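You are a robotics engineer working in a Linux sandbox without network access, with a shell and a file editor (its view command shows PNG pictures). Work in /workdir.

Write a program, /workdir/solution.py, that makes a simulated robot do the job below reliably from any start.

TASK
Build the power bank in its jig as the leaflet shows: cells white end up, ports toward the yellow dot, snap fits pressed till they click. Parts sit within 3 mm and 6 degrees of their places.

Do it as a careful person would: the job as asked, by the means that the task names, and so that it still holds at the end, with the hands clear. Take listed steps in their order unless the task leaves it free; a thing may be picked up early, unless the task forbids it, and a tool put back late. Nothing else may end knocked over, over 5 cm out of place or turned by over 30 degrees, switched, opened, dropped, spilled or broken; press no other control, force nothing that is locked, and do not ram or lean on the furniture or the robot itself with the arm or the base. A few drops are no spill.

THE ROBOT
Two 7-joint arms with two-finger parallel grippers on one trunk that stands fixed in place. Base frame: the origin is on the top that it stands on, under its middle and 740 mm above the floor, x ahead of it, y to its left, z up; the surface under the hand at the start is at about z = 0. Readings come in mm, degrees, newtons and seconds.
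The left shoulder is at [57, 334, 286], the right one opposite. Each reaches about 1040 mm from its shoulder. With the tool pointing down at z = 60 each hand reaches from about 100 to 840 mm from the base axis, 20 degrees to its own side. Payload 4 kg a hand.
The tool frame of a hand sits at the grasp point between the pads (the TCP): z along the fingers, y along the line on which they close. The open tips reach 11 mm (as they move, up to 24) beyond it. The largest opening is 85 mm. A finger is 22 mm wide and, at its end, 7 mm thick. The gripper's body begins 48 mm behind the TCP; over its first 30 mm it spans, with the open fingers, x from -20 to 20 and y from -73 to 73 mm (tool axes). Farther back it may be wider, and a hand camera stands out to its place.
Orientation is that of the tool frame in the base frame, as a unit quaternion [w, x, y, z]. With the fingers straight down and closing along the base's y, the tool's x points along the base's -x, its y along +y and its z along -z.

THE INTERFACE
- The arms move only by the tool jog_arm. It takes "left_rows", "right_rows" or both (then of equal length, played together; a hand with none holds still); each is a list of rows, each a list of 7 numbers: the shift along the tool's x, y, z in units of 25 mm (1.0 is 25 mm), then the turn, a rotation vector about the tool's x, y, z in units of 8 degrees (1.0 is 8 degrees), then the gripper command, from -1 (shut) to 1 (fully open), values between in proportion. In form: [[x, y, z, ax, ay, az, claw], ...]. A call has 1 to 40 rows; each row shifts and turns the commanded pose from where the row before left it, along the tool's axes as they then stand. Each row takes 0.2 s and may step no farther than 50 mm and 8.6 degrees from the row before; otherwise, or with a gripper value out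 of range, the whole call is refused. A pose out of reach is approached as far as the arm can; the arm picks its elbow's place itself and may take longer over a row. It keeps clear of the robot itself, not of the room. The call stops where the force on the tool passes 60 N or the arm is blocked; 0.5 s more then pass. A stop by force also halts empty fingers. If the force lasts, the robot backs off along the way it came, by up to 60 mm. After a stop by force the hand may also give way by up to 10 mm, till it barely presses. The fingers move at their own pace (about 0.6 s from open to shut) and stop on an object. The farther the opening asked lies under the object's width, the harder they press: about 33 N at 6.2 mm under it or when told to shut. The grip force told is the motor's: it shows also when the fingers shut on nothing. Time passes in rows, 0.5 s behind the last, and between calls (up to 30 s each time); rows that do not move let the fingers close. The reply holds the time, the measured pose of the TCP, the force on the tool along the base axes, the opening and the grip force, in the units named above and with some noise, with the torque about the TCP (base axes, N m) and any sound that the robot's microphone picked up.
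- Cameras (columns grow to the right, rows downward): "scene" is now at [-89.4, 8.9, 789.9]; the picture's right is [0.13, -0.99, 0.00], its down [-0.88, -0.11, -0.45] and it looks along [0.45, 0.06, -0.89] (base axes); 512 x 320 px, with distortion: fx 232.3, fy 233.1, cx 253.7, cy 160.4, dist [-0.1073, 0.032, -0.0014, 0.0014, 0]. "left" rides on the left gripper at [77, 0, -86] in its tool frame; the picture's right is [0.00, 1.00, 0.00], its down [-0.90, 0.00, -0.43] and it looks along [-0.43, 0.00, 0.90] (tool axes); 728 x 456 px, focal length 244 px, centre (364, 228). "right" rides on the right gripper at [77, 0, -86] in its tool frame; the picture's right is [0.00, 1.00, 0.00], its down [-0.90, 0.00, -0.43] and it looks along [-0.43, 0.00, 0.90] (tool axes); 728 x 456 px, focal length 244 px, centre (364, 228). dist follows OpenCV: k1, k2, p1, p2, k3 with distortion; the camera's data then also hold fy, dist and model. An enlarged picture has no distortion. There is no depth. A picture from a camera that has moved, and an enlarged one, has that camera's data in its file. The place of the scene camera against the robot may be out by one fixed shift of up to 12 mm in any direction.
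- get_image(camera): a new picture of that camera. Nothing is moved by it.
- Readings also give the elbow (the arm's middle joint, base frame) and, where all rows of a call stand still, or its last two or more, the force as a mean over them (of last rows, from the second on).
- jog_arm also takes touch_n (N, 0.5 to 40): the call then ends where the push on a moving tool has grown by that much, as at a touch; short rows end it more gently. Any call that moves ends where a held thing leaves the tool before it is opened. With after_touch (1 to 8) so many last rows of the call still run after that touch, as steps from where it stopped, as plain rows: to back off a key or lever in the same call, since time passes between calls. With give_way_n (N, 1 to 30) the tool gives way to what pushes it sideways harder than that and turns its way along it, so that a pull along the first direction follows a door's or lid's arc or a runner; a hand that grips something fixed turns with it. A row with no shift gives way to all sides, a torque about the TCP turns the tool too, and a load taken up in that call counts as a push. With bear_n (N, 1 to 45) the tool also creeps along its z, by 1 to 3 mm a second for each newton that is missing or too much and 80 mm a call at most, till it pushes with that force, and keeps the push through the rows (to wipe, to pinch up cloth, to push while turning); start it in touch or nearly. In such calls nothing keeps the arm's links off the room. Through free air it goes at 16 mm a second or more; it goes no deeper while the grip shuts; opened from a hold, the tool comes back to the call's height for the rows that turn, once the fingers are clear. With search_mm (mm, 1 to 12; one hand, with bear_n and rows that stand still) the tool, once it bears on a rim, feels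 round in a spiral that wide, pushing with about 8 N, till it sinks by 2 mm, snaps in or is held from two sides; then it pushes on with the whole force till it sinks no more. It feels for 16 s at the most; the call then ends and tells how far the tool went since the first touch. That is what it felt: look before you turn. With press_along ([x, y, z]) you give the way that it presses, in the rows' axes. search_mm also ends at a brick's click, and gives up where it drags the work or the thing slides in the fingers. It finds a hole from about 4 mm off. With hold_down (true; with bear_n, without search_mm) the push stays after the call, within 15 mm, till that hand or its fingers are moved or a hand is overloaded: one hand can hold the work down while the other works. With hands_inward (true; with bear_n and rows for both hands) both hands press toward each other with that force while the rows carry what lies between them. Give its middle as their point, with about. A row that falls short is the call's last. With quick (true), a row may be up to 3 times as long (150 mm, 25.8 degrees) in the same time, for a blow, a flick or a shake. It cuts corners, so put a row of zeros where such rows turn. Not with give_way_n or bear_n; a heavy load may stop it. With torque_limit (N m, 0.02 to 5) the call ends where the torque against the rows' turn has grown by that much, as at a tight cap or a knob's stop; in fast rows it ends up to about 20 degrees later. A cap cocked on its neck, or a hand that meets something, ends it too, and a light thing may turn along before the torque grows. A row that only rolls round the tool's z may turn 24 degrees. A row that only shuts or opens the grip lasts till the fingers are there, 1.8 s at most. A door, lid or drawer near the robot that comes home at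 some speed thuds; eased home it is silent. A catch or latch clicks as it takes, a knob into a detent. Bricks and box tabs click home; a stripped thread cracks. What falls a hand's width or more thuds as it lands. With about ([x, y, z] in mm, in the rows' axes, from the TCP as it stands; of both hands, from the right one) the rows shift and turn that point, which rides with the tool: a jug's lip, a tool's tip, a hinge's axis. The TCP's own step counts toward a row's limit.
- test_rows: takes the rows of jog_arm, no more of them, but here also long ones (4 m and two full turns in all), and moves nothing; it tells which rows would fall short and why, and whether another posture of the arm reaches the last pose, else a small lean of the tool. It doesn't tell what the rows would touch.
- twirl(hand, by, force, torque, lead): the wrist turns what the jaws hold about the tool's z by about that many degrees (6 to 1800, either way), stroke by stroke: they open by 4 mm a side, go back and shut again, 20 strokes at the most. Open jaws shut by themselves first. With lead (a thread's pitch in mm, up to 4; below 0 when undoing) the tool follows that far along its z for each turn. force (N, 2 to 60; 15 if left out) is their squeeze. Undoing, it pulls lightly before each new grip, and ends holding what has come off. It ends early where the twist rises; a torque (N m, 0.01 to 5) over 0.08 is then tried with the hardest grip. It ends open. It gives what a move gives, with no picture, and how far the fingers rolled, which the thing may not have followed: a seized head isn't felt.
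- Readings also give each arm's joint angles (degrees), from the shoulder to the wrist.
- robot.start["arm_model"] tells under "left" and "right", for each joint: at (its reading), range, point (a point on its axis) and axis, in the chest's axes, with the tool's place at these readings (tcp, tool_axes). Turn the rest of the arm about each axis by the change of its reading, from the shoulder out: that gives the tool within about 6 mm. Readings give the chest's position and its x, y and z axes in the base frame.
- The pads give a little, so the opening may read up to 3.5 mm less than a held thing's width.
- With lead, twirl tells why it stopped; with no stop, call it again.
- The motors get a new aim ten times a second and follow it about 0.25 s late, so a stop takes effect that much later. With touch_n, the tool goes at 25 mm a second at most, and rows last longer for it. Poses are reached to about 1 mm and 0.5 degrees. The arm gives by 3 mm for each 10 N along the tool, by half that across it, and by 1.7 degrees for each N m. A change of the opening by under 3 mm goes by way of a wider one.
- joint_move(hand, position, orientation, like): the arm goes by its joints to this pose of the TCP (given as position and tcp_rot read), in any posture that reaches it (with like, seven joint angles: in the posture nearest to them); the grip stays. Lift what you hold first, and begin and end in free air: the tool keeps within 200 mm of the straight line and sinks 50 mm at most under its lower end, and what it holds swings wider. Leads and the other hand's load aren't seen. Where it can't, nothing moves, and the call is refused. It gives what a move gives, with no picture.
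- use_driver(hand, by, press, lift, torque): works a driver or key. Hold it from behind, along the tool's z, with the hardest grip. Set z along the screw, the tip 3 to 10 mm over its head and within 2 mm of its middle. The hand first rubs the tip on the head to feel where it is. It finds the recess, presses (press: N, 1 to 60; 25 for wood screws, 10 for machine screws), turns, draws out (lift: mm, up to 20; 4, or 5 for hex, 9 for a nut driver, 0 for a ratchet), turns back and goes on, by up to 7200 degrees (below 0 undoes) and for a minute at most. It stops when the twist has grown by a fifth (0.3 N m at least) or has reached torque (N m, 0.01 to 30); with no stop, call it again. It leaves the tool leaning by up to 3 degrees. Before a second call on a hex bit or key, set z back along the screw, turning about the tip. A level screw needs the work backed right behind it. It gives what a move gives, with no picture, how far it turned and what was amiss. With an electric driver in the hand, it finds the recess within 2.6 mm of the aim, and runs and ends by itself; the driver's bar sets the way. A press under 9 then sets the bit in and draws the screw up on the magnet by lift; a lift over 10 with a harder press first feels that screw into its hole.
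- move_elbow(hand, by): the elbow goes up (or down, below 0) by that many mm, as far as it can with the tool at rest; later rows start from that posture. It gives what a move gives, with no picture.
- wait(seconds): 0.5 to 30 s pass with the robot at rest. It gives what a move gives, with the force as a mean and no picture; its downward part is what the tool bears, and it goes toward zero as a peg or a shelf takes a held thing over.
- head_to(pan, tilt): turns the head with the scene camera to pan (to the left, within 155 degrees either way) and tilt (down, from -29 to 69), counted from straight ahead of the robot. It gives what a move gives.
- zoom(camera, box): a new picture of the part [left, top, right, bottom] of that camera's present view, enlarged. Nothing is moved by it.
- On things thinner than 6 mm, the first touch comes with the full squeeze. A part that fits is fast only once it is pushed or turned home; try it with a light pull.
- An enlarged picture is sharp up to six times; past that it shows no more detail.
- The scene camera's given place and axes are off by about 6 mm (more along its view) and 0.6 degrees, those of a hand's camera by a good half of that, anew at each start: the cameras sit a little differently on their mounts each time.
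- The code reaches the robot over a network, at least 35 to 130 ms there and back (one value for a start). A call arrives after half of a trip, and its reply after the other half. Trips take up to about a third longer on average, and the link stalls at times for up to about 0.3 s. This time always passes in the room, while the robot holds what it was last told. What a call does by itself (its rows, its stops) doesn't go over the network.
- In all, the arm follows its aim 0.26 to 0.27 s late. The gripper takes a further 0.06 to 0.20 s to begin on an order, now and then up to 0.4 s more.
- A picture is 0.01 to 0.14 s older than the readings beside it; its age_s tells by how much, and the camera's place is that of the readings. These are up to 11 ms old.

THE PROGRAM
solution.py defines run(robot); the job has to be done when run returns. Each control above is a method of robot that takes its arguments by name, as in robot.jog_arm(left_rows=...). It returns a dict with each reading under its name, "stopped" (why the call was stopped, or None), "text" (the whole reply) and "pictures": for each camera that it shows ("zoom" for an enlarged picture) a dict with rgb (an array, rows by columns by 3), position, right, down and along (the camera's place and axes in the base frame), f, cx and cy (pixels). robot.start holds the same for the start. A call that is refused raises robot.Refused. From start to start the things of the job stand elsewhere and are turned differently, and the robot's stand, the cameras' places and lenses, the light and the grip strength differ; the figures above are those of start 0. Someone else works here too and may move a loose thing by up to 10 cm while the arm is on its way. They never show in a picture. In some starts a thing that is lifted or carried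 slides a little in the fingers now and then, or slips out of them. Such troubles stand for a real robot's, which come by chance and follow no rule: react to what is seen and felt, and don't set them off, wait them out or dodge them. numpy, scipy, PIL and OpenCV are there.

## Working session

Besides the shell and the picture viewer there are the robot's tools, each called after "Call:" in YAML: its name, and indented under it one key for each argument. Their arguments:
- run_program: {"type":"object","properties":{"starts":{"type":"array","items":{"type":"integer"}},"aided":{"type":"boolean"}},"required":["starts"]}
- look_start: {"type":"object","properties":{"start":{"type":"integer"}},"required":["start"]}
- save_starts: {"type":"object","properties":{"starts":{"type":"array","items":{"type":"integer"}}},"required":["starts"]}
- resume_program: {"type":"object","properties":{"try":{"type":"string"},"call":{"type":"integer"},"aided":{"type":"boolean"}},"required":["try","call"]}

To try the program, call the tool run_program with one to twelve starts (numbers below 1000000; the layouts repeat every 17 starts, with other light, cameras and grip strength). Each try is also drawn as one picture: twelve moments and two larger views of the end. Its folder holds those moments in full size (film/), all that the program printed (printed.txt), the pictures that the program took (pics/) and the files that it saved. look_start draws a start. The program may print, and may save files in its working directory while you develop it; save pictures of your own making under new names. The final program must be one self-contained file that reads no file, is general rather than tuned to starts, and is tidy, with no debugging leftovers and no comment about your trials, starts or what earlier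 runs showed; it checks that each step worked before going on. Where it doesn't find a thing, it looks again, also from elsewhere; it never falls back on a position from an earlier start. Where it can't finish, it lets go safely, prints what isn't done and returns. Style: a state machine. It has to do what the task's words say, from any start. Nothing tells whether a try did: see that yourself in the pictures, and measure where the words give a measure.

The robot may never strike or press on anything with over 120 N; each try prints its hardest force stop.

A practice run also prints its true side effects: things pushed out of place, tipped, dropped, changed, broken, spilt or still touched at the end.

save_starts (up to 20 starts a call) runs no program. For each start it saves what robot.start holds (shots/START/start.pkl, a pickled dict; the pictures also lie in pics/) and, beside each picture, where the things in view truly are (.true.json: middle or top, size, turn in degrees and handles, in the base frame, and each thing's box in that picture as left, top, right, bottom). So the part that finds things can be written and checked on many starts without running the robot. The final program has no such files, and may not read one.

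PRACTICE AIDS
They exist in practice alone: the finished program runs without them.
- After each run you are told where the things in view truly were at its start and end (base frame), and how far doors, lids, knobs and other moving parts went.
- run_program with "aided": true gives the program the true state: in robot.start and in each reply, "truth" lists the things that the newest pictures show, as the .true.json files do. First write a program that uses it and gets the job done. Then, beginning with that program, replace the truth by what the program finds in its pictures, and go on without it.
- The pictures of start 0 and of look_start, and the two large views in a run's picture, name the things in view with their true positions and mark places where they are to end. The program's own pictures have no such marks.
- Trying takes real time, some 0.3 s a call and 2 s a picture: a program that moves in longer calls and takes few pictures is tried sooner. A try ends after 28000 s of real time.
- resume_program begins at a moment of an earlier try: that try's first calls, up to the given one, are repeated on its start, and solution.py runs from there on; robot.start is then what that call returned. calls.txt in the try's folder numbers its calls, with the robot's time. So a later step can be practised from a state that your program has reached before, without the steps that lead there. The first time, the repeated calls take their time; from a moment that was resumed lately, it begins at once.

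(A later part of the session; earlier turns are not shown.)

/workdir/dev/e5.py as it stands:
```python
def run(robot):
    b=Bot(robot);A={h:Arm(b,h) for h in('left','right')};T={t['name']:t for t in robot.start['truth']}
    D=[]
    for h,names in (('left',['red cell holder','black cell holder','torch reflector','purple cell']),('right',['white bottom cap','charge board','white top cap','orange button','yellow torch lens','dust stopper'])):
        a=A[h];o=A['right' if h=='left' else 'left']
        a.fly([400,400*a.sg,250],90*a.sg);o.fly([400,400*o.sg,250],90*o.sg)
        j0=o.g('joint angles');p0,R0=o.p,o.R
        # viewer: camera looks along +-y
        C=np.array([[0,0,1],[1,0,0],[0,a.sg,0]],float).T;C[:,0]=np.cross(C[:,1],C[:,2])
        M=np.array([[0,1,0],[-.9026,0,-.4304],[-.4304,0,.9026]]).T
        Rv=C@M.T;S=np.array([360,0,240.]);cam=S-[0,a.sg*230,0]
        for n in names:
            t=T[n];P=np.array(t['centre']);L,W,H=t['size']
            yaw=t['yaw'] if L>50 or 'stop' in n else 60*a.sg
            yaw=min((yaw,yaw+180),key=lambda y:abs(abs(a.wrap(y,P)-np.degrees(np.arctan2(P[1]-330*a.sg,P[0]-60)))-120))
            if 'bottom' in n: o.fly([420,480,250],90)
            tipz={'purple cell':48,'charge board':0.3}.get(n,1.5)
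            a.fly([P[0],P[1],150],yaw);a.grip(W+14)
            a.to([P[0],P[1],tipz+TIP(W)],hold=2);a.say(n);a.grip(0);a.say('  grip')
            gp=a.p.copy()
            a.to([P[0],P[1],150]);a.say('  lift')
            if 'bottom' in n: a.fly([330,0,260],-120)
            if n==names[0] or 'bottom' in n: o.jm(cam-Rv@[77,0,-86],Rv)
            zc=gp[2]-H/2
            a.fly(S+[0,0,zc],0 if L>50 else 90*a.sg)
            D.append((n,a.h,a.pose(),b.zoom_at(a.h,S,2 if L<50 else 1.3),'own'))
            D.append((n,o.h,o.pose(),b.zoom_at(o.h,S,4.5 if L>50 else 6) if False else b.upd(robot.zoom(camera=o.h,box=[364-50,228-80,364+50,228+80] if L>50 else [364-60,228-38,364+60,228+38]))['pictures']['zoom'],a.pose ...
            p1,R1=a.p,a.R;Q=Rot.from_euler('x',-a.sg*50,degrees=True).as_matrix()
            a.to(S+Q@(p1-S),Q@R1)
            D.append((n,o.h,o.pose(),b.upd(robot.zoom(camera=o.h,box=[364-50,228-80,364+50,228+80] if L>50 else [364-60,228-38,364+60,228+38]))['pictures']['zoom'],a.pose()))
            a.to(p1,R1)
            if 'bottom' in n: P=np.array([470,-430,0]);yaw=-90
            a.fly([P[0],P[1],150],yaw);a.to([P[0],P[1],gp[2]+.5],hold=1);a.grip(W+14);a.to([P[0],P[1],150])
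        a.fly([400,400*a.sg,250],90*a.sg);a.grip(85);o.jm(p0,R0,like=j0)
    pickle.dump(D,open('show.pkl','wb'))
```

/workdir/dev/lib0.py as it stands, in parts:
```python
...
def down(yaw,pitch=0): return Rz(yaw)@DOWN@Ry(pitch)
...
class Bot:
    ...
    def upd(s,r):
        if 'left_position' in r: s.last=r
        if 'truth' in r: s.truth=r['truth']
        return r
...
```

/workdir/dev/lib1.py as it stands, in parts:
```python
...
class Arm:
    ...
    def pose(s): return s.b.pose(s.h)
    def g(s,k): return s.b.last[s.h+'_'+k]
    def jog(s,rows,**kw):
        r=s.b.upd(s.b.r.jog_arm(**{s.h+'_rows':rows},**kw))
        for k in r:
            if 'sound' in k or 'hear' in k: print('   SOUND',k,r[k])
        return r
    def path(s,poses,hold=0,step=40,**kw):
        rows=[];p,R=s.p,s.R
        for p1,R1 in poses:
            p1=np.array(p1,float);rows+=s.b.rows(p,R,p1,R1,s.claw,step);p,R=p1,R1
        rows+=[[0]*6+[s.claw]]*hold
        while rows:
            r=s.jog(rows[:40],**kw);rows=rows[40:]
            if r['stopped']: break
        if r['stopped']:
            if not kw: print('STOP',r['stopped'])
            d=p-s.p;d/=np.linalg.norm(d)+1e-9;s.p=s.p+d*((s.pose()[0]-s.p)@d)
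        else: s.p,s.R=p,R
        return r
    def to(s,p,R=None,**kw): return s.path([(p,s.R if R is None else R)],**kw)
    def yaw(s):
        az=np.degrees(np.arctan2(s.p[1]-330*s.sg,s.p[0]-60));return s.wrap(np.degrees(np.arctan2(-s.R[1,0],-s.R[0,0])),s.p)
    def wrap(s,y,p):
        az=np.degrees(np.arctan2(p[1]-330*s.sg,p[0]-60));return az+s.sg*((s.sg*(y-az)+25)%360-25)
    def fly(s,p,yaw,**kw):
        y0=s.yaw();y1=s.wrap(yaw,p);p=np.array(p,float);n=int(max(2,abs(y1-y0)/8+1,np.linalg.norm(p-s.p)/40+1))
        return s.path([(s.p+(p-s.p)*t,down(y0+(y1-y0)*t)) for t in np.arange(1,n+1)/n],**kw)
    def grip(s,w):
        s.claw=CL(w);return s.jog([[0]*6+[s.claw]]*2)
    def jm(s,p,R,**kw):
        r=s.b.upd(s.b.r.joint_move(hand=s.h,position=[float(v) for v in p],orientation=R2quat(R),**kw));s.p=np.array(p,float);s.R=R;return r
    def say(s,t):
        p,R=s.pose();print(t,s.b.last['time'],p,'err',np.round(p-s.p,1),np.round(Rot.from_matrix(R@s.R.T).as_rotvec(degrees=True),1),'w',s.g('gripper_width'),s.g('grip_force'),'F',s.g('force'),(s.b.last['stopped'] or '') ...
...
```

```bash
cd /workdir; head -12 runs/008_start0/printed.txt; cat > /tmp/v.py <<'EOF'
import pickle,cv2,numpy as np,sys
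D=pickle.load(open(sys.argv[1],'rb'))
ims=[]
for k in map(int,sys.argv[3:]):
    im=D[k][3]['rgb'][...,::-1].copy();print(k,D[k][0],im.shape,D[k][3]['f'])
    im=np.clip((im/255.)**.7*255,0,255).astype(np.uint8)
    if im.shape!=(456,728,3): im=cv2.resize(im,(728,456))
    if k%3: im=np.rot90(im,1 if D[k][1]=='left' else -1)
    else: im=cv2.resize(im[:,364-143:364+143],(456,728))
    ims.append(im)
c=int(sys.argv[2])
while len(ims)%c: ims.append(ims[0]*0)
cv2.imwrite('/tmp/m.png',np.vstack([np.hstack(ims[i:i+c]) for i in range(0,len(ims),c)]))
EOF
python3 /tmp/v.py runs/008_start0/show.pkl 4 0 1 2 4 5 7 8 10
```

```text
red cell holder 11.2 [521.7 442.7  24.7] err [-1.3  1.7 -0.9] [0.1 0.1 0.1] w 36.6 0.0 F [0.0, -1.2, -0.1] 
  grip 12.5 [521.8 442.7  24.8] err [-1.2  1.7 -0.8] [0.1 0.1 0.2] w 23.3 32.7 F [-0.7, 0.2, -0.1] 
  lift 13.9 [522.4 439.7 149.3] err [-0.6 -1.3 -0.7] [0.1 0.1 0.1] w 23.3 33.0 F [0.5, 0.4, 0.0] 
black cell holder 48.2 [233.9  77.9  26.7] err [-2.1  0.9  1.1] [-0.1  0.1 -0.1] w 37.2 0.1 F [-0.5, -0.5, 0.3] 
  grip 49.4 [233.8  78.   26.6] err [-2.2  1.   1. ] [-0.1  0.1 -0.1] w 22.7 32.3 F [0.3, -0.2, 0.0] 
  lift 50.8 [236.   77.2 150.1] err [0.  0.2 0.1] [-0.1  0.  -0.2] w 22.7 33.3 F [0.2, 0.2, -0.7] 
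torch reflector 73.6 [441.6 109.1  24.4] err [ 0.6 -0.9 -1.5] [-0.  -0.2 -0.2] w 28.5 0.0 F [3.6, 0.3, 1.8] 
  grip 74.9 [440.6 108.9  24.2] err [-0.4 -1.1 -1.7] [-0.  -0.2 -0.2] w 14.7 32.3 F [-0.8, 0.1, 0.4] 
  lift 76.5 [440.4 110.5 148. ] err [-0.6  0.5 -2. ] [ 0.1 -0.1 -0.2] w 14.7 33.0 F [0.6, 0.6, -0.5] 
purple cell 94.7 [451.4  -8.1  72.2] err [ 1.4 -0.1 -0.2] [-0.1  0.1 -0.1] w 31.9 0.0 F [0.1, 0.5, 0.9] 
  grip 96.1 [451.4  -8.1  72.4] err [ 1.4 -0.1  0. ] [-0.1  0.1 -0.1] w 18.2 32.8 F [-0.8, 0.1, 0.5] 
  lift 97.0 [452.   -9.5 150.9] err [ 2.  -1.5  0.9] [-0.1  0.1 -0.1] w 18.2 32.9 F [0.0, -0.1, -0.4] 
0 red cell holder (456, 728, 3) 317.3
1 red cell holder (456, 728, 3) 695.7
2 red cell holder (456, 728, 3) 695.7
4 black cell holder (456, 728, 3) 695.7
5 black cell holder (456, 728, 3) 695.7
7 torch reflector (456, 728, 3) 1464.6
8 torch reflector (456, 728, 3) 1464.6
10 purple cell (456, 728, 3) 1464.6
```

View /tmp/m.png

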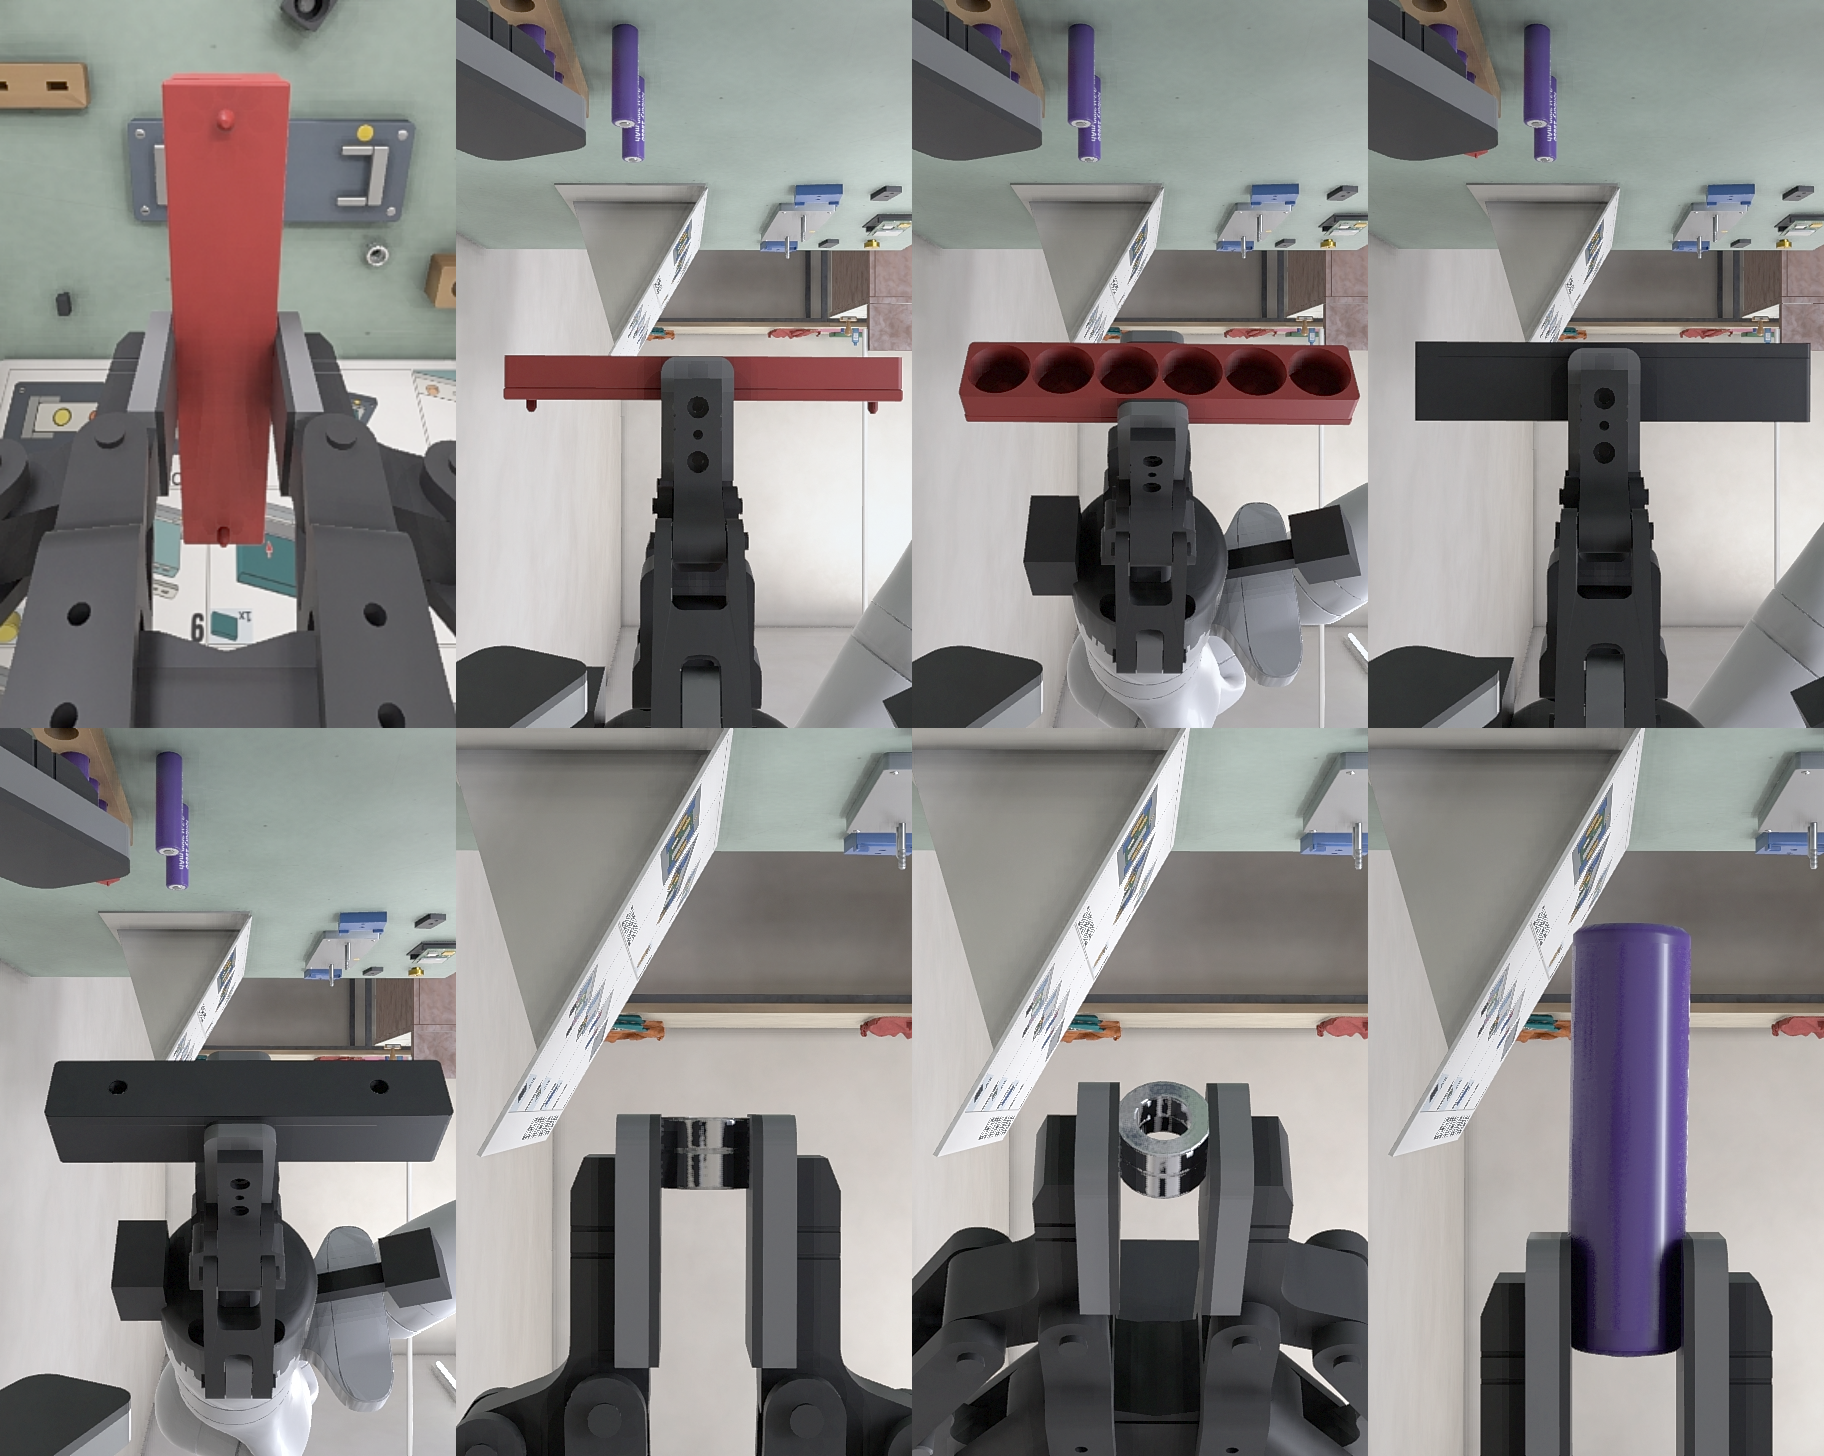

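```bash
cd /workdir; cat > dev/e6.py <<'EOF'
def run(robot):
    b=Bot(robot);A={h:Arm(b,h) for h in('left','right')}
    np.set_printoptions(precision=1,suppress=True)
    l,r=A['left'],A['right']
    l.fly([400,450,300],90)
    r.fly([380,30,200],-90)
    for a in (r,l):
      for P in ([138,230],[98,52],[20,172],[108,52],[139,240]):
        out=[]
        for yaw in range(0,360,45):
          for tilt in ((0,) if a is r else (0,15,30)):
            p=np.array([*P,25.]);y0=a.yaw();y1=a.wrap(yaw,p)
            d=p-[60,330*a.sg,25];d/=np.linalg.norm(d)
            Q=Rot.from_rotvec(np.cross([0,0,1],d)*tilt,degrees=True).as_matrix()
            ps=[(a.p,a.R),((a.p+p)/2+[60,0,50],down((y0+y1)/2)),(p+Q@[0,0,120],Q@down(y1)),(p,Q@down(y1))]
            rows=sum([b.rows(*u,*v,0,n=1) for u,v in zip(ps,ps[1:])],[])
            t=robot.test_rows(**{a.h+'_rows':rows})['text']
            if 'every' in t: out.append((yaw,tilt));break
            if P==[138,230] and yaw in(0,180) and tilt==0: print(t)
        print(a.h,P,out)
    rng=np.random.default_rng(0)
    for k in range(8):
        r.fly([380+rng.uniform(-100,50),rng.uniform(-300,-100),200],rng.uniform(-150,-30))
        T=np.array([380,30+rng.uniform(-50,50),0.]);r.fly(T+[0,0,150],-90);o=[r.pose()[0]-r.p]
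        off=np.zeros(3)
        for z in (110,100,92,86,80,70):
            r.to(T+[0,0,z]+off,step=10 if z>105 else 3);e=r.pose()[0]-T-[0,0,z];o.append(e)
            if k%2 and z>85: off-=e*.8
        print(k%2,*o,np.round(Rot.from_matrix(r.pose()[1]@r.R.T).as_rotvec(degrees=True),2))
        r.to(T+[0,0,200])
EOF
cat dev/lib0.py dev/lib1.py dev/e6.py > solution.py
```

```text
(no output)
```

Call:
run_program:
  starts: [0]
  aided: true

```text
start 0: the program ran to its end; ended at 119 s after 194 calls; force stops 0; side effects: none; picture: runs/009_start0/film.png
truly, at the start (base frame, mm): purple cell middle [404.0, 247.0, 33.0], turned -111.0 degrees; purple cell middle [404.0, 328.0, 33.0], turned -48.0 degrees; purple cell middle [460.0, 272.0, 37.0], turned 16.0 degrees; purple cell middle [460.0, 239.0, 37.0], turned 69.0 degrees; purple cell middle [460.0, 206.0, 37.0], turned 122.0 degrees; purple cell middle [450.0, -8.0, 33.0], turned -141.0 degrees; red cell holder middle [523.0, 441.0, 9.0], turned -44.0 degrees; white bottom cap middle [138.0, 230.0, 7.0], turned -8.0 degrees; black cell holder middle [236.0, 77.0, 13.0], turned 146.0 degrees; charge board middle [175.0, -253.0, 7.0], turned -16.0 degrees; torch reflector middle [441.0, 110.0, 6.0], turned 176.0 degrees; teal sleeve middle [461.0, -252.0, 46.0], turned -103.0 degrees; white top cap middle [184.0, -63.0, 5.0], turned -120.0 degrees; orange button middle [309.0, -360.0, 5.0], turned 168.0 degrees; yellow torch lens middle [387.0, -353.0, 5.0], turned 113.0 degrees; dust stopper middle [383.0, -251.0, 7.0], turned -73.0 degrees
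truly, at the end (base frame, mm): purple cell middle [404.0, 247.0, 33.0], turned -111.0 degrees; purple cell middle [404.0, 328.0, 33.0], turned -48.0 degrees; purple cell middle [460.0, 272.0, 37.0], turned 16.0 degrees; purple cell middle [460.0, 239.0, 37.0], turned 69.0 degrees; purple cell middle [460.0, 206.0, 37.0], turned 122.0 degrees; purple cell middle [450.0, -8.0, 33.0], turned -141.0 degrees; red cell holder middle [523.0, 441.0, 9.0], turned -44.0 degrees; white bottom cap middle [138.0, 230.0, 7.0], turned -8.0 degrees; black cell holder middle [236.0, 77.0, 13.0], turned 146.0 degrees; charge board middle [175.0, -253.0, 7.0], turned -16.0 degrees; torch reflector middle [441.0, 110.0, 6.0], turned 176.0 degrees; teal sleeve middle [461.0, -252.0, 46.0], turned -103.0 degrees; white top cap middle [184.0, -63.0, 5.0], turned -120.0 degrees; orange button middle [309.0, -360.0, 5.0], turned 168.0 degrees; yellow torch lens middle [387.0, -353.0, 5.0], turned 113.0 degrees; dust stopper middle [383.0, -251.0, 7.0], turned -73.0 degrees
.0 mm and 4.0 degrees; another posture of the arm reaches the last pose)
right [138, 230] [(90, 0), (135, 0), (180, 0)]
right [98, 52] [(0, 0), (45, 0), (90, 0), (135, 0), (180, 0), (225, 0), (270, 0), (315, 0)]
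right [20, 172] [(0, 0), (45, 0), (90, 0), (135, 0), (180, 0), (225, 0), (270, 0), (315, 0)]
right [108, 52] [(0, 0), (45, 0), (90, 0), (135, 0), (180, 0), (225, 0), (270, 0), (315, 0)]
right [139, 240] [(90, 0), (135, 0), (180, 0)]
left hand would fall short: row 2, 3 (row 2: the arm would meet the robot's body; short by 63.0 mm and 13.0 degrees; no clear posture reaches the last pose from here; it does with the tool turned by [0.0, 30.0, 0.0] degrees about the base axes)
left hand would fall short: row 2, 3 (row 2: joint 4 at its end (1 is at the shoulder); short by 57.0 mm and 12.0 degrees; no clear posture reaches the last pose from here; it does with the tool turned by [30.0, 0.0, 0.0] degrees about the base axes)
left [138, 230] [(0, 30), (45, 30), (90, 30), (135, 30), (180, 30), (225, 30), (270, 30), (315, 30)]
left [98, 52] [(0, 0), (45, 0), (90, 0), (135, 0), (180, 0), (225, 0), (270, 0), (315, 0)]
left [20, 172] [(0, 15), (45, 15), (90, 15), (135, 15), (180, 15), (225, 15), (270, 15), (315, 15)]
left [108, 52] [(0, 0), (45, 0), (90, 0), (135, 0), (180, 0), (225, 0), (270, 0), (315, 0)]
left [139, 240] [(0, 30), (45, 30), (90, 30), (135, 30), (180, 30), (225, 30), (270, 30), (315, 30)]
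0 [-1.4  1.5  1.7] [-0.8  1.2  0.3] [0.3 0.5 0.2] [ 0.3 -0.5 -0.6] [ 0.2 -0.7 -0.9] [ 0.1  0.2 -0.8] [ 0.3  0.1 -0.4] [0.  0.  0.1]
1 [ 1.8 -0.4  0.5] [0.5 0.6 0.1] [-0.7  0.3  0.1] [ 1.  -0.5 -0.6] [-0.2 -0.8  0.6] [-0.3  0.3 -0.5] [ 1.   0.9 -0.4] [-0.1  0.1  0.2]
0 [ 1.8 -0.1  0.1] [ 0.1 -0.5  0.5] [ 0.5 -0.1 -0.5] [ 0.7 -1.1 -0.2] [ 0.5  0.2 -0.6] [ 1.   0.5 -0.5] [ 0.4 -0.1 -0.6] [-0.2 -0.2  0.2]
1 [ 0.5 -0.9  0.1] [ 1.1 -0.9 -0.5] [-0.7  1.2  0.6] [-0.1  0.  -0.3] [-0.2  0.1  0.6] [ 0.8 -0.8 -0.5] [ 0.5 -0.8 -0.1] [-0.2  0.1  0.2]
0 [-1.4  2.6 -0.8] [ 0.   0.8 -0.2] [0.2 1.1 0.1] [0.  0.1 0.3] [0.6 0.2 0.3] [ 0.3 -0.1 -0.2] [ 1.1 -0.2  0.2] [-0.  -0.2  0.2]
1 [-0.6 -0.6  0.6] [-0.1 -0.7  0.9] [ 0.7 -0.4 -0.4] [-0.7 -0.3 -1.1] [0.3 0.2 0.3] [-0.4  0.2 -0.9] [0.5 0.6 0. ] [-0.1 -0.2 -0. ]
0 [-2.7 -1.4 -0.3] [-0.7 -0.7  0.3] [-0.5  0.1  0.2] [-0.6  0.3 -0.5] [0.  0.6 0.8] [-0.3  0.3 -0.7] [0.8 0.6 0.2] [-0.2  0.2  0.1]
1 [ 0.   1.7 -0.6] [-0.3  0.9  0.3] [ 0.2 -1.2 -0.3] [ 0.2 -0.2  0.7] [-1.3  0.  -1.1] [-0.1  0.6  0. ] [ 0.1 -0.3 -0.4] [-0.2 -0.2  0.2]
```

```bash
cd /workdir; python3 - <<'EOF'
s=open('dev/lib1.py').read()
s=s.replace("        else: s.p,s.R=p,R\n","""        else:
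            s.p,s.R=p,R
            if not kw and np.linalg.norm(s.pose()[0]-p)>5:
                print('SHORT',[l for l in r['text'].split('\\n') if not l.startswith(('left_','right_','chest','head'))]);s.p,s.R=s.pose()
""")
open('dev/lib1.py','w').write(s)
s=open('dev/e5.py').read()
s=s.replace("['red cell holder','black cell holder','torch reflector','purple cell']","['charge board']").replace("'white bottom cap','charge board',","'white bottom cap',")
s=s.replace("            if 'bottom' in n: o.fly","            if 'bottom' in n: yaw=172\n            if 'board' in n: yaw=164\n            if 'bottom' in n: o.fly")
s=s.replace("if 'bottom' in n: a.fly([330,0,260],-120)","if 'bottom' in n or 'board' in n: a.fly([330,0,260],120*a.sg)")
s=s.replace("if 'bottom' in n: P=np.array([470,-430,0]);yaw=-90","if 'bottom' in n: P=np.array([250,-20,0]);yaw=-120\n            if 'board' in n: P=np.array([300,250,0]);yaw=90")
s=s.replace("            a.fly([P[0],P[1],150],yaw);a.grip(W+14)","            if n=='white top cap': o.jm(p0,R0,like=j0)\n            a.fly([P[0],P[1],150],yaw);a.grip(W+14)")
s=s.replace("if n==names[0] or 'bottom' in n: o.jm","if n==names[0] or 'cap' in n: o.jm")
s=s.replace("P=np.array([250,-20,0]);yaw=-120","P=np.array([450,-430,0]);yaw=-90")
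open('dev/e5.py','w').write(s)
EOF
cat dev/lib0.py dev/lib1.py dev/e5.py > solution.py
```

```text
(no output)
```

Call:
run_program:
  starts: [0]
  aided: true

```text
start 0: the program ran to its end; ended at 238 s after 107 calls; force stops 0; side effects: none; picture: runs/010_start0/film.png
truly, at the start (base frame, mm): purple cell middle [404.0, 247.0, 33.0], turned -111.0 degrees; purple cell middle [404.0, 328.0, 33.0], turned -48.0 degrees; purple cell middle [460.0, 272.0, 37.0], turned 16.0 degrees; purple cell middle [460.0, 239.0, 37.0], turned 69.0 degrees; purple cell middle [460.0, 206.0, 37.0], turned 122.0 degrees; purple cell middle [450.0, -8.0, 33.0], turned -141.0 degrees; red cell holder middle [523.0, 441.0, 9.0], turned -44.0 degrees; white bottom cap middle [138.0, 230.0, 7.0], turned -8.0 degrees; black cell holder middle [236.0, 77.0, 13.0], turned 146.0 degrees; charge board middle [175.0, -253.0, 7.0], turned -16.0 degrees; torch reflector middle [441.0, 110.0, 6.0], turned 176.0 degrees; teal sleeve middle [461.0, -252.0, 46.0], turned -103.0 degrees; white top cap middle [184.0, -63.0, 5.0], turned -120.0 degrees; orange button middle [309.0, -360.0, 5.0], turned 168.0 degrees; yellow torch lens middle [387.0, -353.0, 5.0], turned 113.0 degrees; dust stopper middle [383.0, -251.0, 7.0], turned -73.0 degrees
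truly, at the end (base frame, mm): purple cell middle [404.0, 247.0, 33.0], turned -111.0 degrees; purple cell middle [404.0, 328.0, 33.0], turned -48.0 degrees; purple cell middle [460.0, 272.0, 37.0], turned 16.0 degrees; purple cell middle [460.0, 239.0, 37.0], turned 69.0 degrees; purple cell middle [460.0, 206.0, 37.0], turned 122.0 degrees; purple cell middle [450.0, -8.0, 33.0], turned -141.0 degrees; red cell holder middle [523.0, 441.0, 9.0], turned -44.0 degrees; white bottom cap middle [128.0, 231.0, 7.0], turned -7.0 degrees; black cell holder middle [236.0, 77.0, 13.0], turned 146.0 degrees; charge board middle [299.0, 249.0, 7.0], turned -90.0 degrees; torch reflector middle [441.0, 110.0, 6.0], turned 176.0 degrees; teal sleeve middle [466.0, -248.0, 46.0], turned -102.0 degrees; white top cap middle [184.0, -62.0, 5.0], turned -120.0 degrees; orange button middle [312.0, -360.0, 5.0], turned 168.0 degrees; yellow torch lens middle [389.0, -357.0, 5.0], turned 111.0 degrees; dust stopper middle [384.0, -251.0, 7.0], turned -73.0 degrees
charge board 13.5 [ 173.2 -252.1   23.3] err [-1.8  0.9 -1.2] [0.1 0.2 0.1] w 34.6 0.1 F [-0.4, 0.3, -0.3] 
  grip 14.9 [ 174.8 -253.5   27.1] err [-0.2 -0.5  2.6] [-0.2  0.   0.1] w 7.9 32.7 F [1.3, -1.1, 5.0] 
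  lift 16.2 [ 174.4 -255.2  148.1] err [-0.6 -2.2 -1.9] [-0.1  0.1  0. ] w 7.9 32.9 F [0.1, -0.1, -0.4] 
SHORT ['time: 72.0', "right joints allow a turn about the tool's z of: [90.0, -80.0]"]
white bottom cap 72.0 [137.  231.1  31.4] err [0. 0. 0.] [0. 0. 0.] w 42.7 2.3 F [0.2, -1.2, 10.3] 
  grip 73.5 [136.8 231.8  33.5] err [-0.2  0.7  2.1] [0.7 0.2 0.1] w 0.2 22.6 F [-1.1, -3.5, 13.6] 
STOP stopped in row 3 (right hand): the held thing left the tool; the commanded pose is now the measured one
  lift 74.5 [138.4 230.   66. ] err [ 1.1 -0.8 -0. ] [ 1.3  0.  -0. ] w 0.2 26.1 F [0.2, 1.9, 5.5] stopped in row 3 (
SHORT ['time: 77.1', "right joints allow a turn about the tool's z of: [250.0, -230.0]"]
white top cap 122.9 [184.5 -63.5  24.6] err [ 0.5 -0.5 -0.7] [-0.2  0.   0.5] w 42.2 0.0 F [0.2, 0.2, -0.2] 
  grip 124.3 [184.5 -63.4  24.6] err [ 0.5 -0.4 -0.7] [-0.3 -0.  -0.1] w 27.8 32.9 F [0.1, 0.0, 0.5] 
  lift 125.8 [184.3 -63.  150.2] err [0.3 0.  0.2] [-0.3 -0.  -0.1] w 27.8 33.1 F [-0.3, 0.6, -0.4] 
orange button 161.9 [ 308.7 -356.9   29.2] err [-0.3  3.1  3.3] [-0.4  0.1  0.2] w 26.5 0.0 F [0.8, -0.5, 0.5] 
  grip 163.3 [ 308.7 -357.    29.6] err [-0.3  3.   3.7] [-0.4  0.1  0.2] w 11.9 33.0 F [-0.1, -0.3, 0.6] 
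  lift 164.7 [ 310.7 -357.   153.6] err [1.7 3.  3.6] [-0.4  0.1  0.2] w 11.9 32.8 F [0.1, 0.3, 0.3] 
yellow torch lens 185.1 [ 386.8 -349.4   28.3] err [-0.2  3.6  2.4] [-0.2  0.3  0.3] w 29.8 0.0 F [-0.4, 0.0, -0.5] 
  grip 186.3 [ 386.8 -349.5   28.3] err [-0.2  3.5  2.4] [-0.2  0.3  0.3] w 15.8 33.1 F [-0.5, -0.4, 0.3] 
SHORT ['time: 187.7', "right joints allow a turn about the tool's z of: [360.0, -130.0]"]
  lift 187.7 [ 386.5 -347.6  152.1] err [0. 0. 0.] [0. 0. 0.] w 15.8 32.3 F [0.1, -0.3, 0.5] 
dust stopper 206.2 [ 385.2 -254.5   27.5] err [ 2.2 -3.5  1.6] [-0.1 -0.1 -0.1] w 23.5 0.1 F [-0.1, -0.4, 0.0] 
  grip 207.6 [ 385.2 -254.6   27.5] err [ 2.2 -3.6  1.6] [-0.1 -0.1 -0.1] w 9.3 32.7 F [0.3, 0.2, 0.1] 
  lift 208.9 [ 384.6 -255.4  149.3] err [ 1.6 -4.4 -0.7] [ 0.  -0.2 -0.2] w 9.3 33.0 F [0.4, -0.7, 0.2]
```

```bash
cd /workdir; python3 /tmp/v.py runs/010_start0/show.pkl 4 1 2 7 8 11 14 16 17; python3 -c "
import cv2;i=cv2.imread('/tmp/m.png');cv2.imwrite('/tmp/m.png',cv2.vconcat([i[230:560],i[728+230:728+560]]))"; ls runs/010_start0/film
```

```text
1 charge board (456, 728, 3) 695.7
2 charge board (456, 728, 3) 695.7
7 white top cap (456, 728, 3) 695.7
8 white top cap (456, 728, 3) 695.7
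11 orange button (456, 728, 3) 1464.6
14 yellow torch lens (456, 728, 3) 1464.6
16 dust stopper (456, 728, 3) 1464.6
17 dust stopper (456, 728, 3) 1464.6
00_0s.png
01_12s.png
02_36s.png
03_48s.png
04_69s.png
05_95s.png
06_117s.png
07_147s.png
08_165s.png
09_185s.png
10_220s.png
11_238s.png
```

View /tmp/m.png

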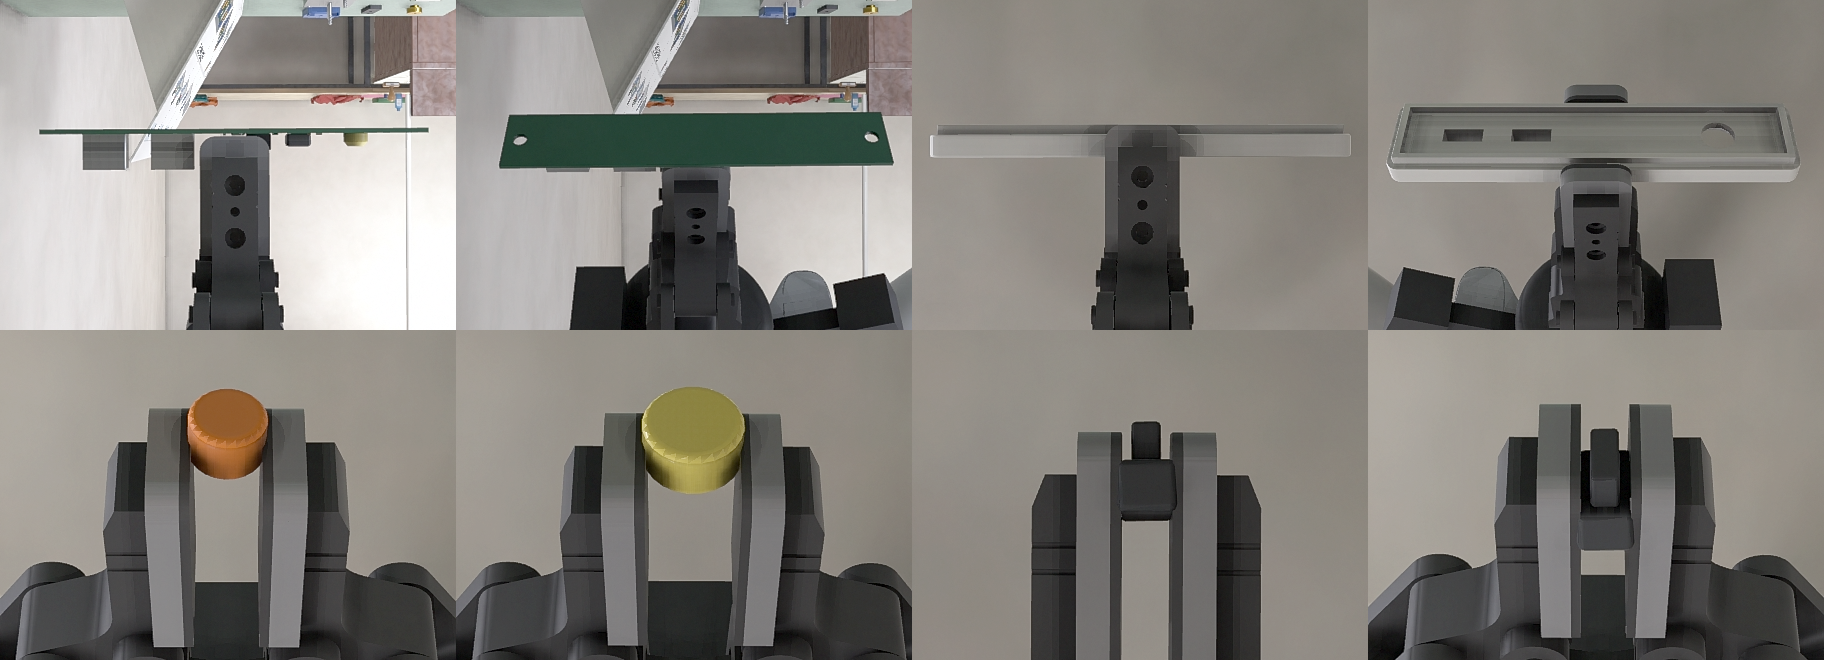

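View /workdir/runs/010_start0/film.png

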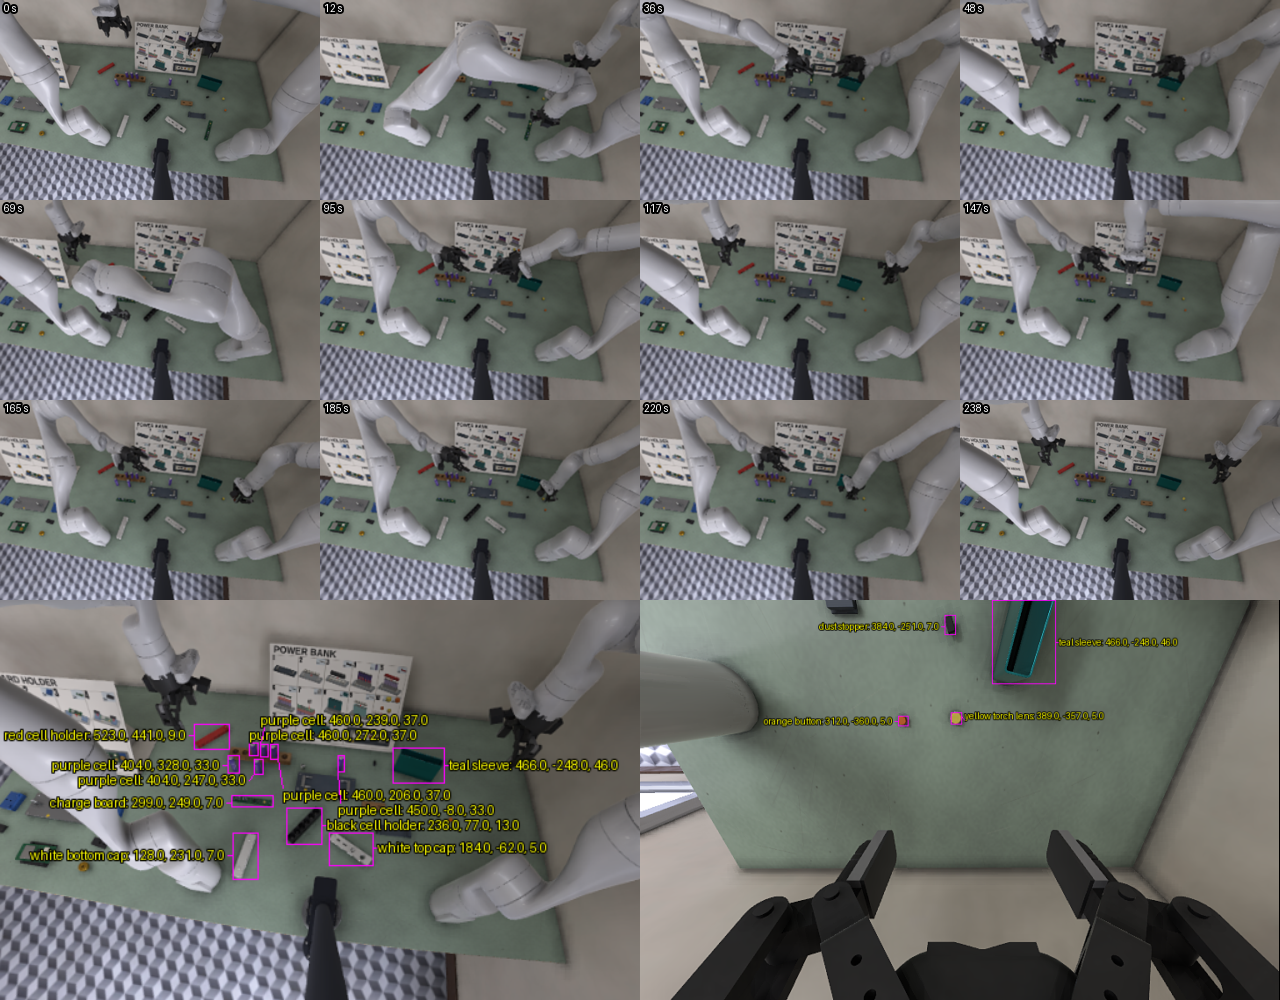

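```bash
cd /workdir; python3 -c "
import cv2;i=cv2.imread('runs/010_start0/film/04_69s.png');print(i.shape);h,w=i.shape[:2];cv2.imwrite('/tmp/m.png',cv2.resize(i[int(h*.3):int(h*.85),int(w*.15):int(w*.6)],None,fx=3,fy=3,interpolation=cv2.INTER_CUBIC))"; sed -n 18,32p runs/010_start0/calls.txt
```

```text
(400, 640, 3)
18 44.8 s jog_arm
19 46.2 s jog_arm
20 48.1 s jog_arm
21 49.6 s jog_arm
22 61.3 s joint_move
23 62.2 s jog_arm
24 63.2 s jog_arm
25 64.5 s jog_arm
26 68.8 s jog_arm
27 70.2 s jog_arm
28 72.0 s jog_arm
29 73.5 s jog_arm
30 74.5 s jog_arm
31 77.1 s jog_arm
32 89.0 s joint_move
```

View /tmp/m.png

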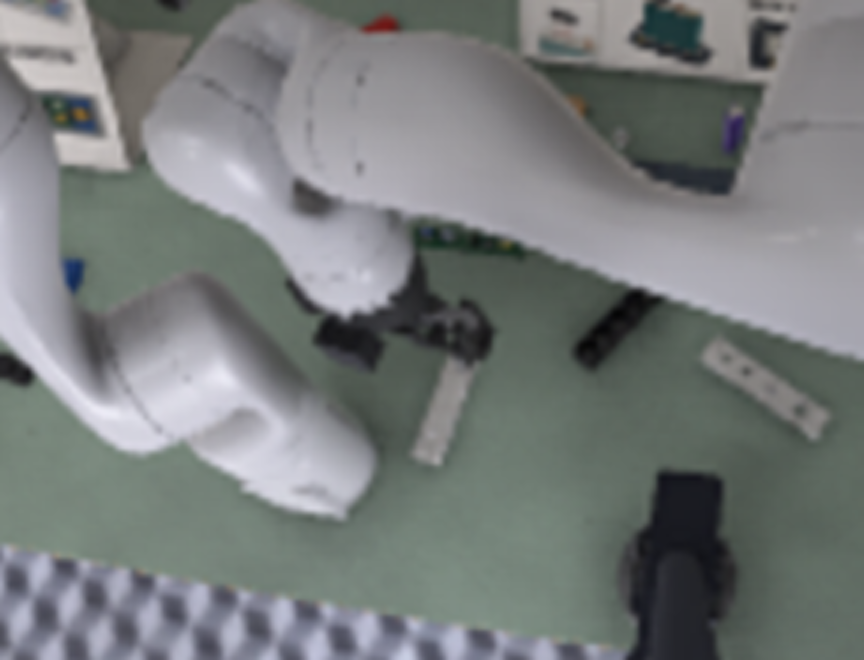

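```bash
cd /workdir; cat > dev/e7.py <<'EOF'
def run(robot):
    b=Bot(robot);A={h:Arm(b,h) for h in('left','right')};D=[]
    a=A['left'];o=A['right']
    a.fly([400,400,250],90);o.fly([400,-400,250],-90)
    C=np.array([[0,0,1],[1,0,0],[0,1,0]],float).T;C[:,0]=np.cross(C[:,1],C[:,2])
    M=np.array([[0,1,0],[-.9026,0,-.4304],[-.4304,0,.9026]]).T
    Rv=C@M.T;S=np.array([360,130,200.]);cam=S-[0,400,-90]
    o.jm(cam-Rv@[77,0,-86],Rv)
    for yaw,w in ((0,30),(90,20),(90,42),(90,85)):
        a.fly(S,yaw);a.grip(w)
        D.append((b.upd(robot.zoom(camera='right',box=[364-110,228-70,364+110,228+70]))['pictures']['zoom'],o.pose(),a.pose()))
    pickle.dump(D,open('hand.pkl','wb'))
    print(a.b.last['text'])
    import time
    t=time.time();a.jm(a.p,a.R,like=a.g('joint angles'));a.say('jm');print(time.time()-t)
    a.jm(a.p+[2,0,0],a.R,like=a.g('joint angles'));a.say('jm')
    for i in range(6): b.upd(robot.wait(seconds=1));a.say('wait')
    r=a.jog([[2,0,0,0,0,0,1]]*2+[[0,0,0,0,0,1,1]]*25);print(r['text'])
EOF
cat dev/lib0.py dev/lib1.py dev/e7.py > solution.py
python3 -c "
import cv2,glob,numpy as np
for f in sorted(glob.glob('runs/005_start0/pics/*.png')):
    i=cv2.imread(f)[...,::-1].reshape(-1,3).astype(float);m=np.median(i,0);print(f[-12:-4],m,np.round(m/m[1],3),i.mean(0).round())
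"
```

```text
000_left [103. 112. 102.] [0.92  1.    0.911] [106. 109. 103.]
00_right [104. 114. 106.] [0.912 1.    0.93 ] [103. 110. 106.]
00_scene [101. 106. 103.] [0.953 1.    0.972] [105. 109. 108.]
003_zoom [106. 109.  98.] [0.972 1.    0.899] [106.  94.  85.]
006_zoom [114. 121. 108.] [0.942 1.    0.893] [115. 110.  99.]
008_zoom [103. 115. 106.] [0.896 1.    0.922] [111. 118. 112.]
010_zoom [116. 129. 119.] [0.899 1.    0.922] [124. 132. 125.]
013_zoom [100. 111. 102.] [0.901 1.    0.919] [85. 94. 87.]
015_zoom [114. 127. 116.] [0.898 1.    0.913] [ 94. 105.  97.]
019_zoom [83. 94. 88.] [0.883 1.    0.936] [76. 89. 83.]
021_zoom [87. 99. 93.] [0.879 1.    0.939] [80. 94. 88.]
025_zoom [ 93. 102.  93.] [0.912 1.    0.912] [87. 94. 85.]
028_zoom [100. 110.  99.] [0.909 1.    0.9  ] [ 94. 101.  91.]
031_zoom [84. 95. 88.] [0.884 1.    0.926] [74. 85. 79.]
034_zoom [78. 88. 81.] [0.886 1.    0.92 ] [65. 83. 78.]
036_zoom [107. 123. 116.] [0.87  1.    0.943] [113. 124. 119.]
038_zoom [ 92. 105.  98.] [0.876 1.    0.933] [ 93. 104.  99.]
041_zoom [ 95. 108. 100.] [0.88  1.    0.926] [ 94. 106.  97.]
043_zoom [ 92. 104.  96.] [0.885 1.    0.923] [ 91. 103.  94.]
046_zoom [ 87. 100.  92.] [0.87 1.   0.92] [ 89. 100.  91.]
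048_zoom [ 90. 102.  93.] [0.882 1.    0.912] [ 86. 100.  90.]
051_zoom [ 88. 101.  94.] [0.871 1.    0.931] [85. 97. 90.]
053_zoom [78. 90. 83.] [0.867 1.    0.922] [68. 81. 76.]
055_zoom [85. 97. 91.] [0.876 1.    0.938] [79. 90. 86.]
058_zoom [ 96. 109. 103.] [0.881 1.    0.945] [ 99. 109. 107.]
```

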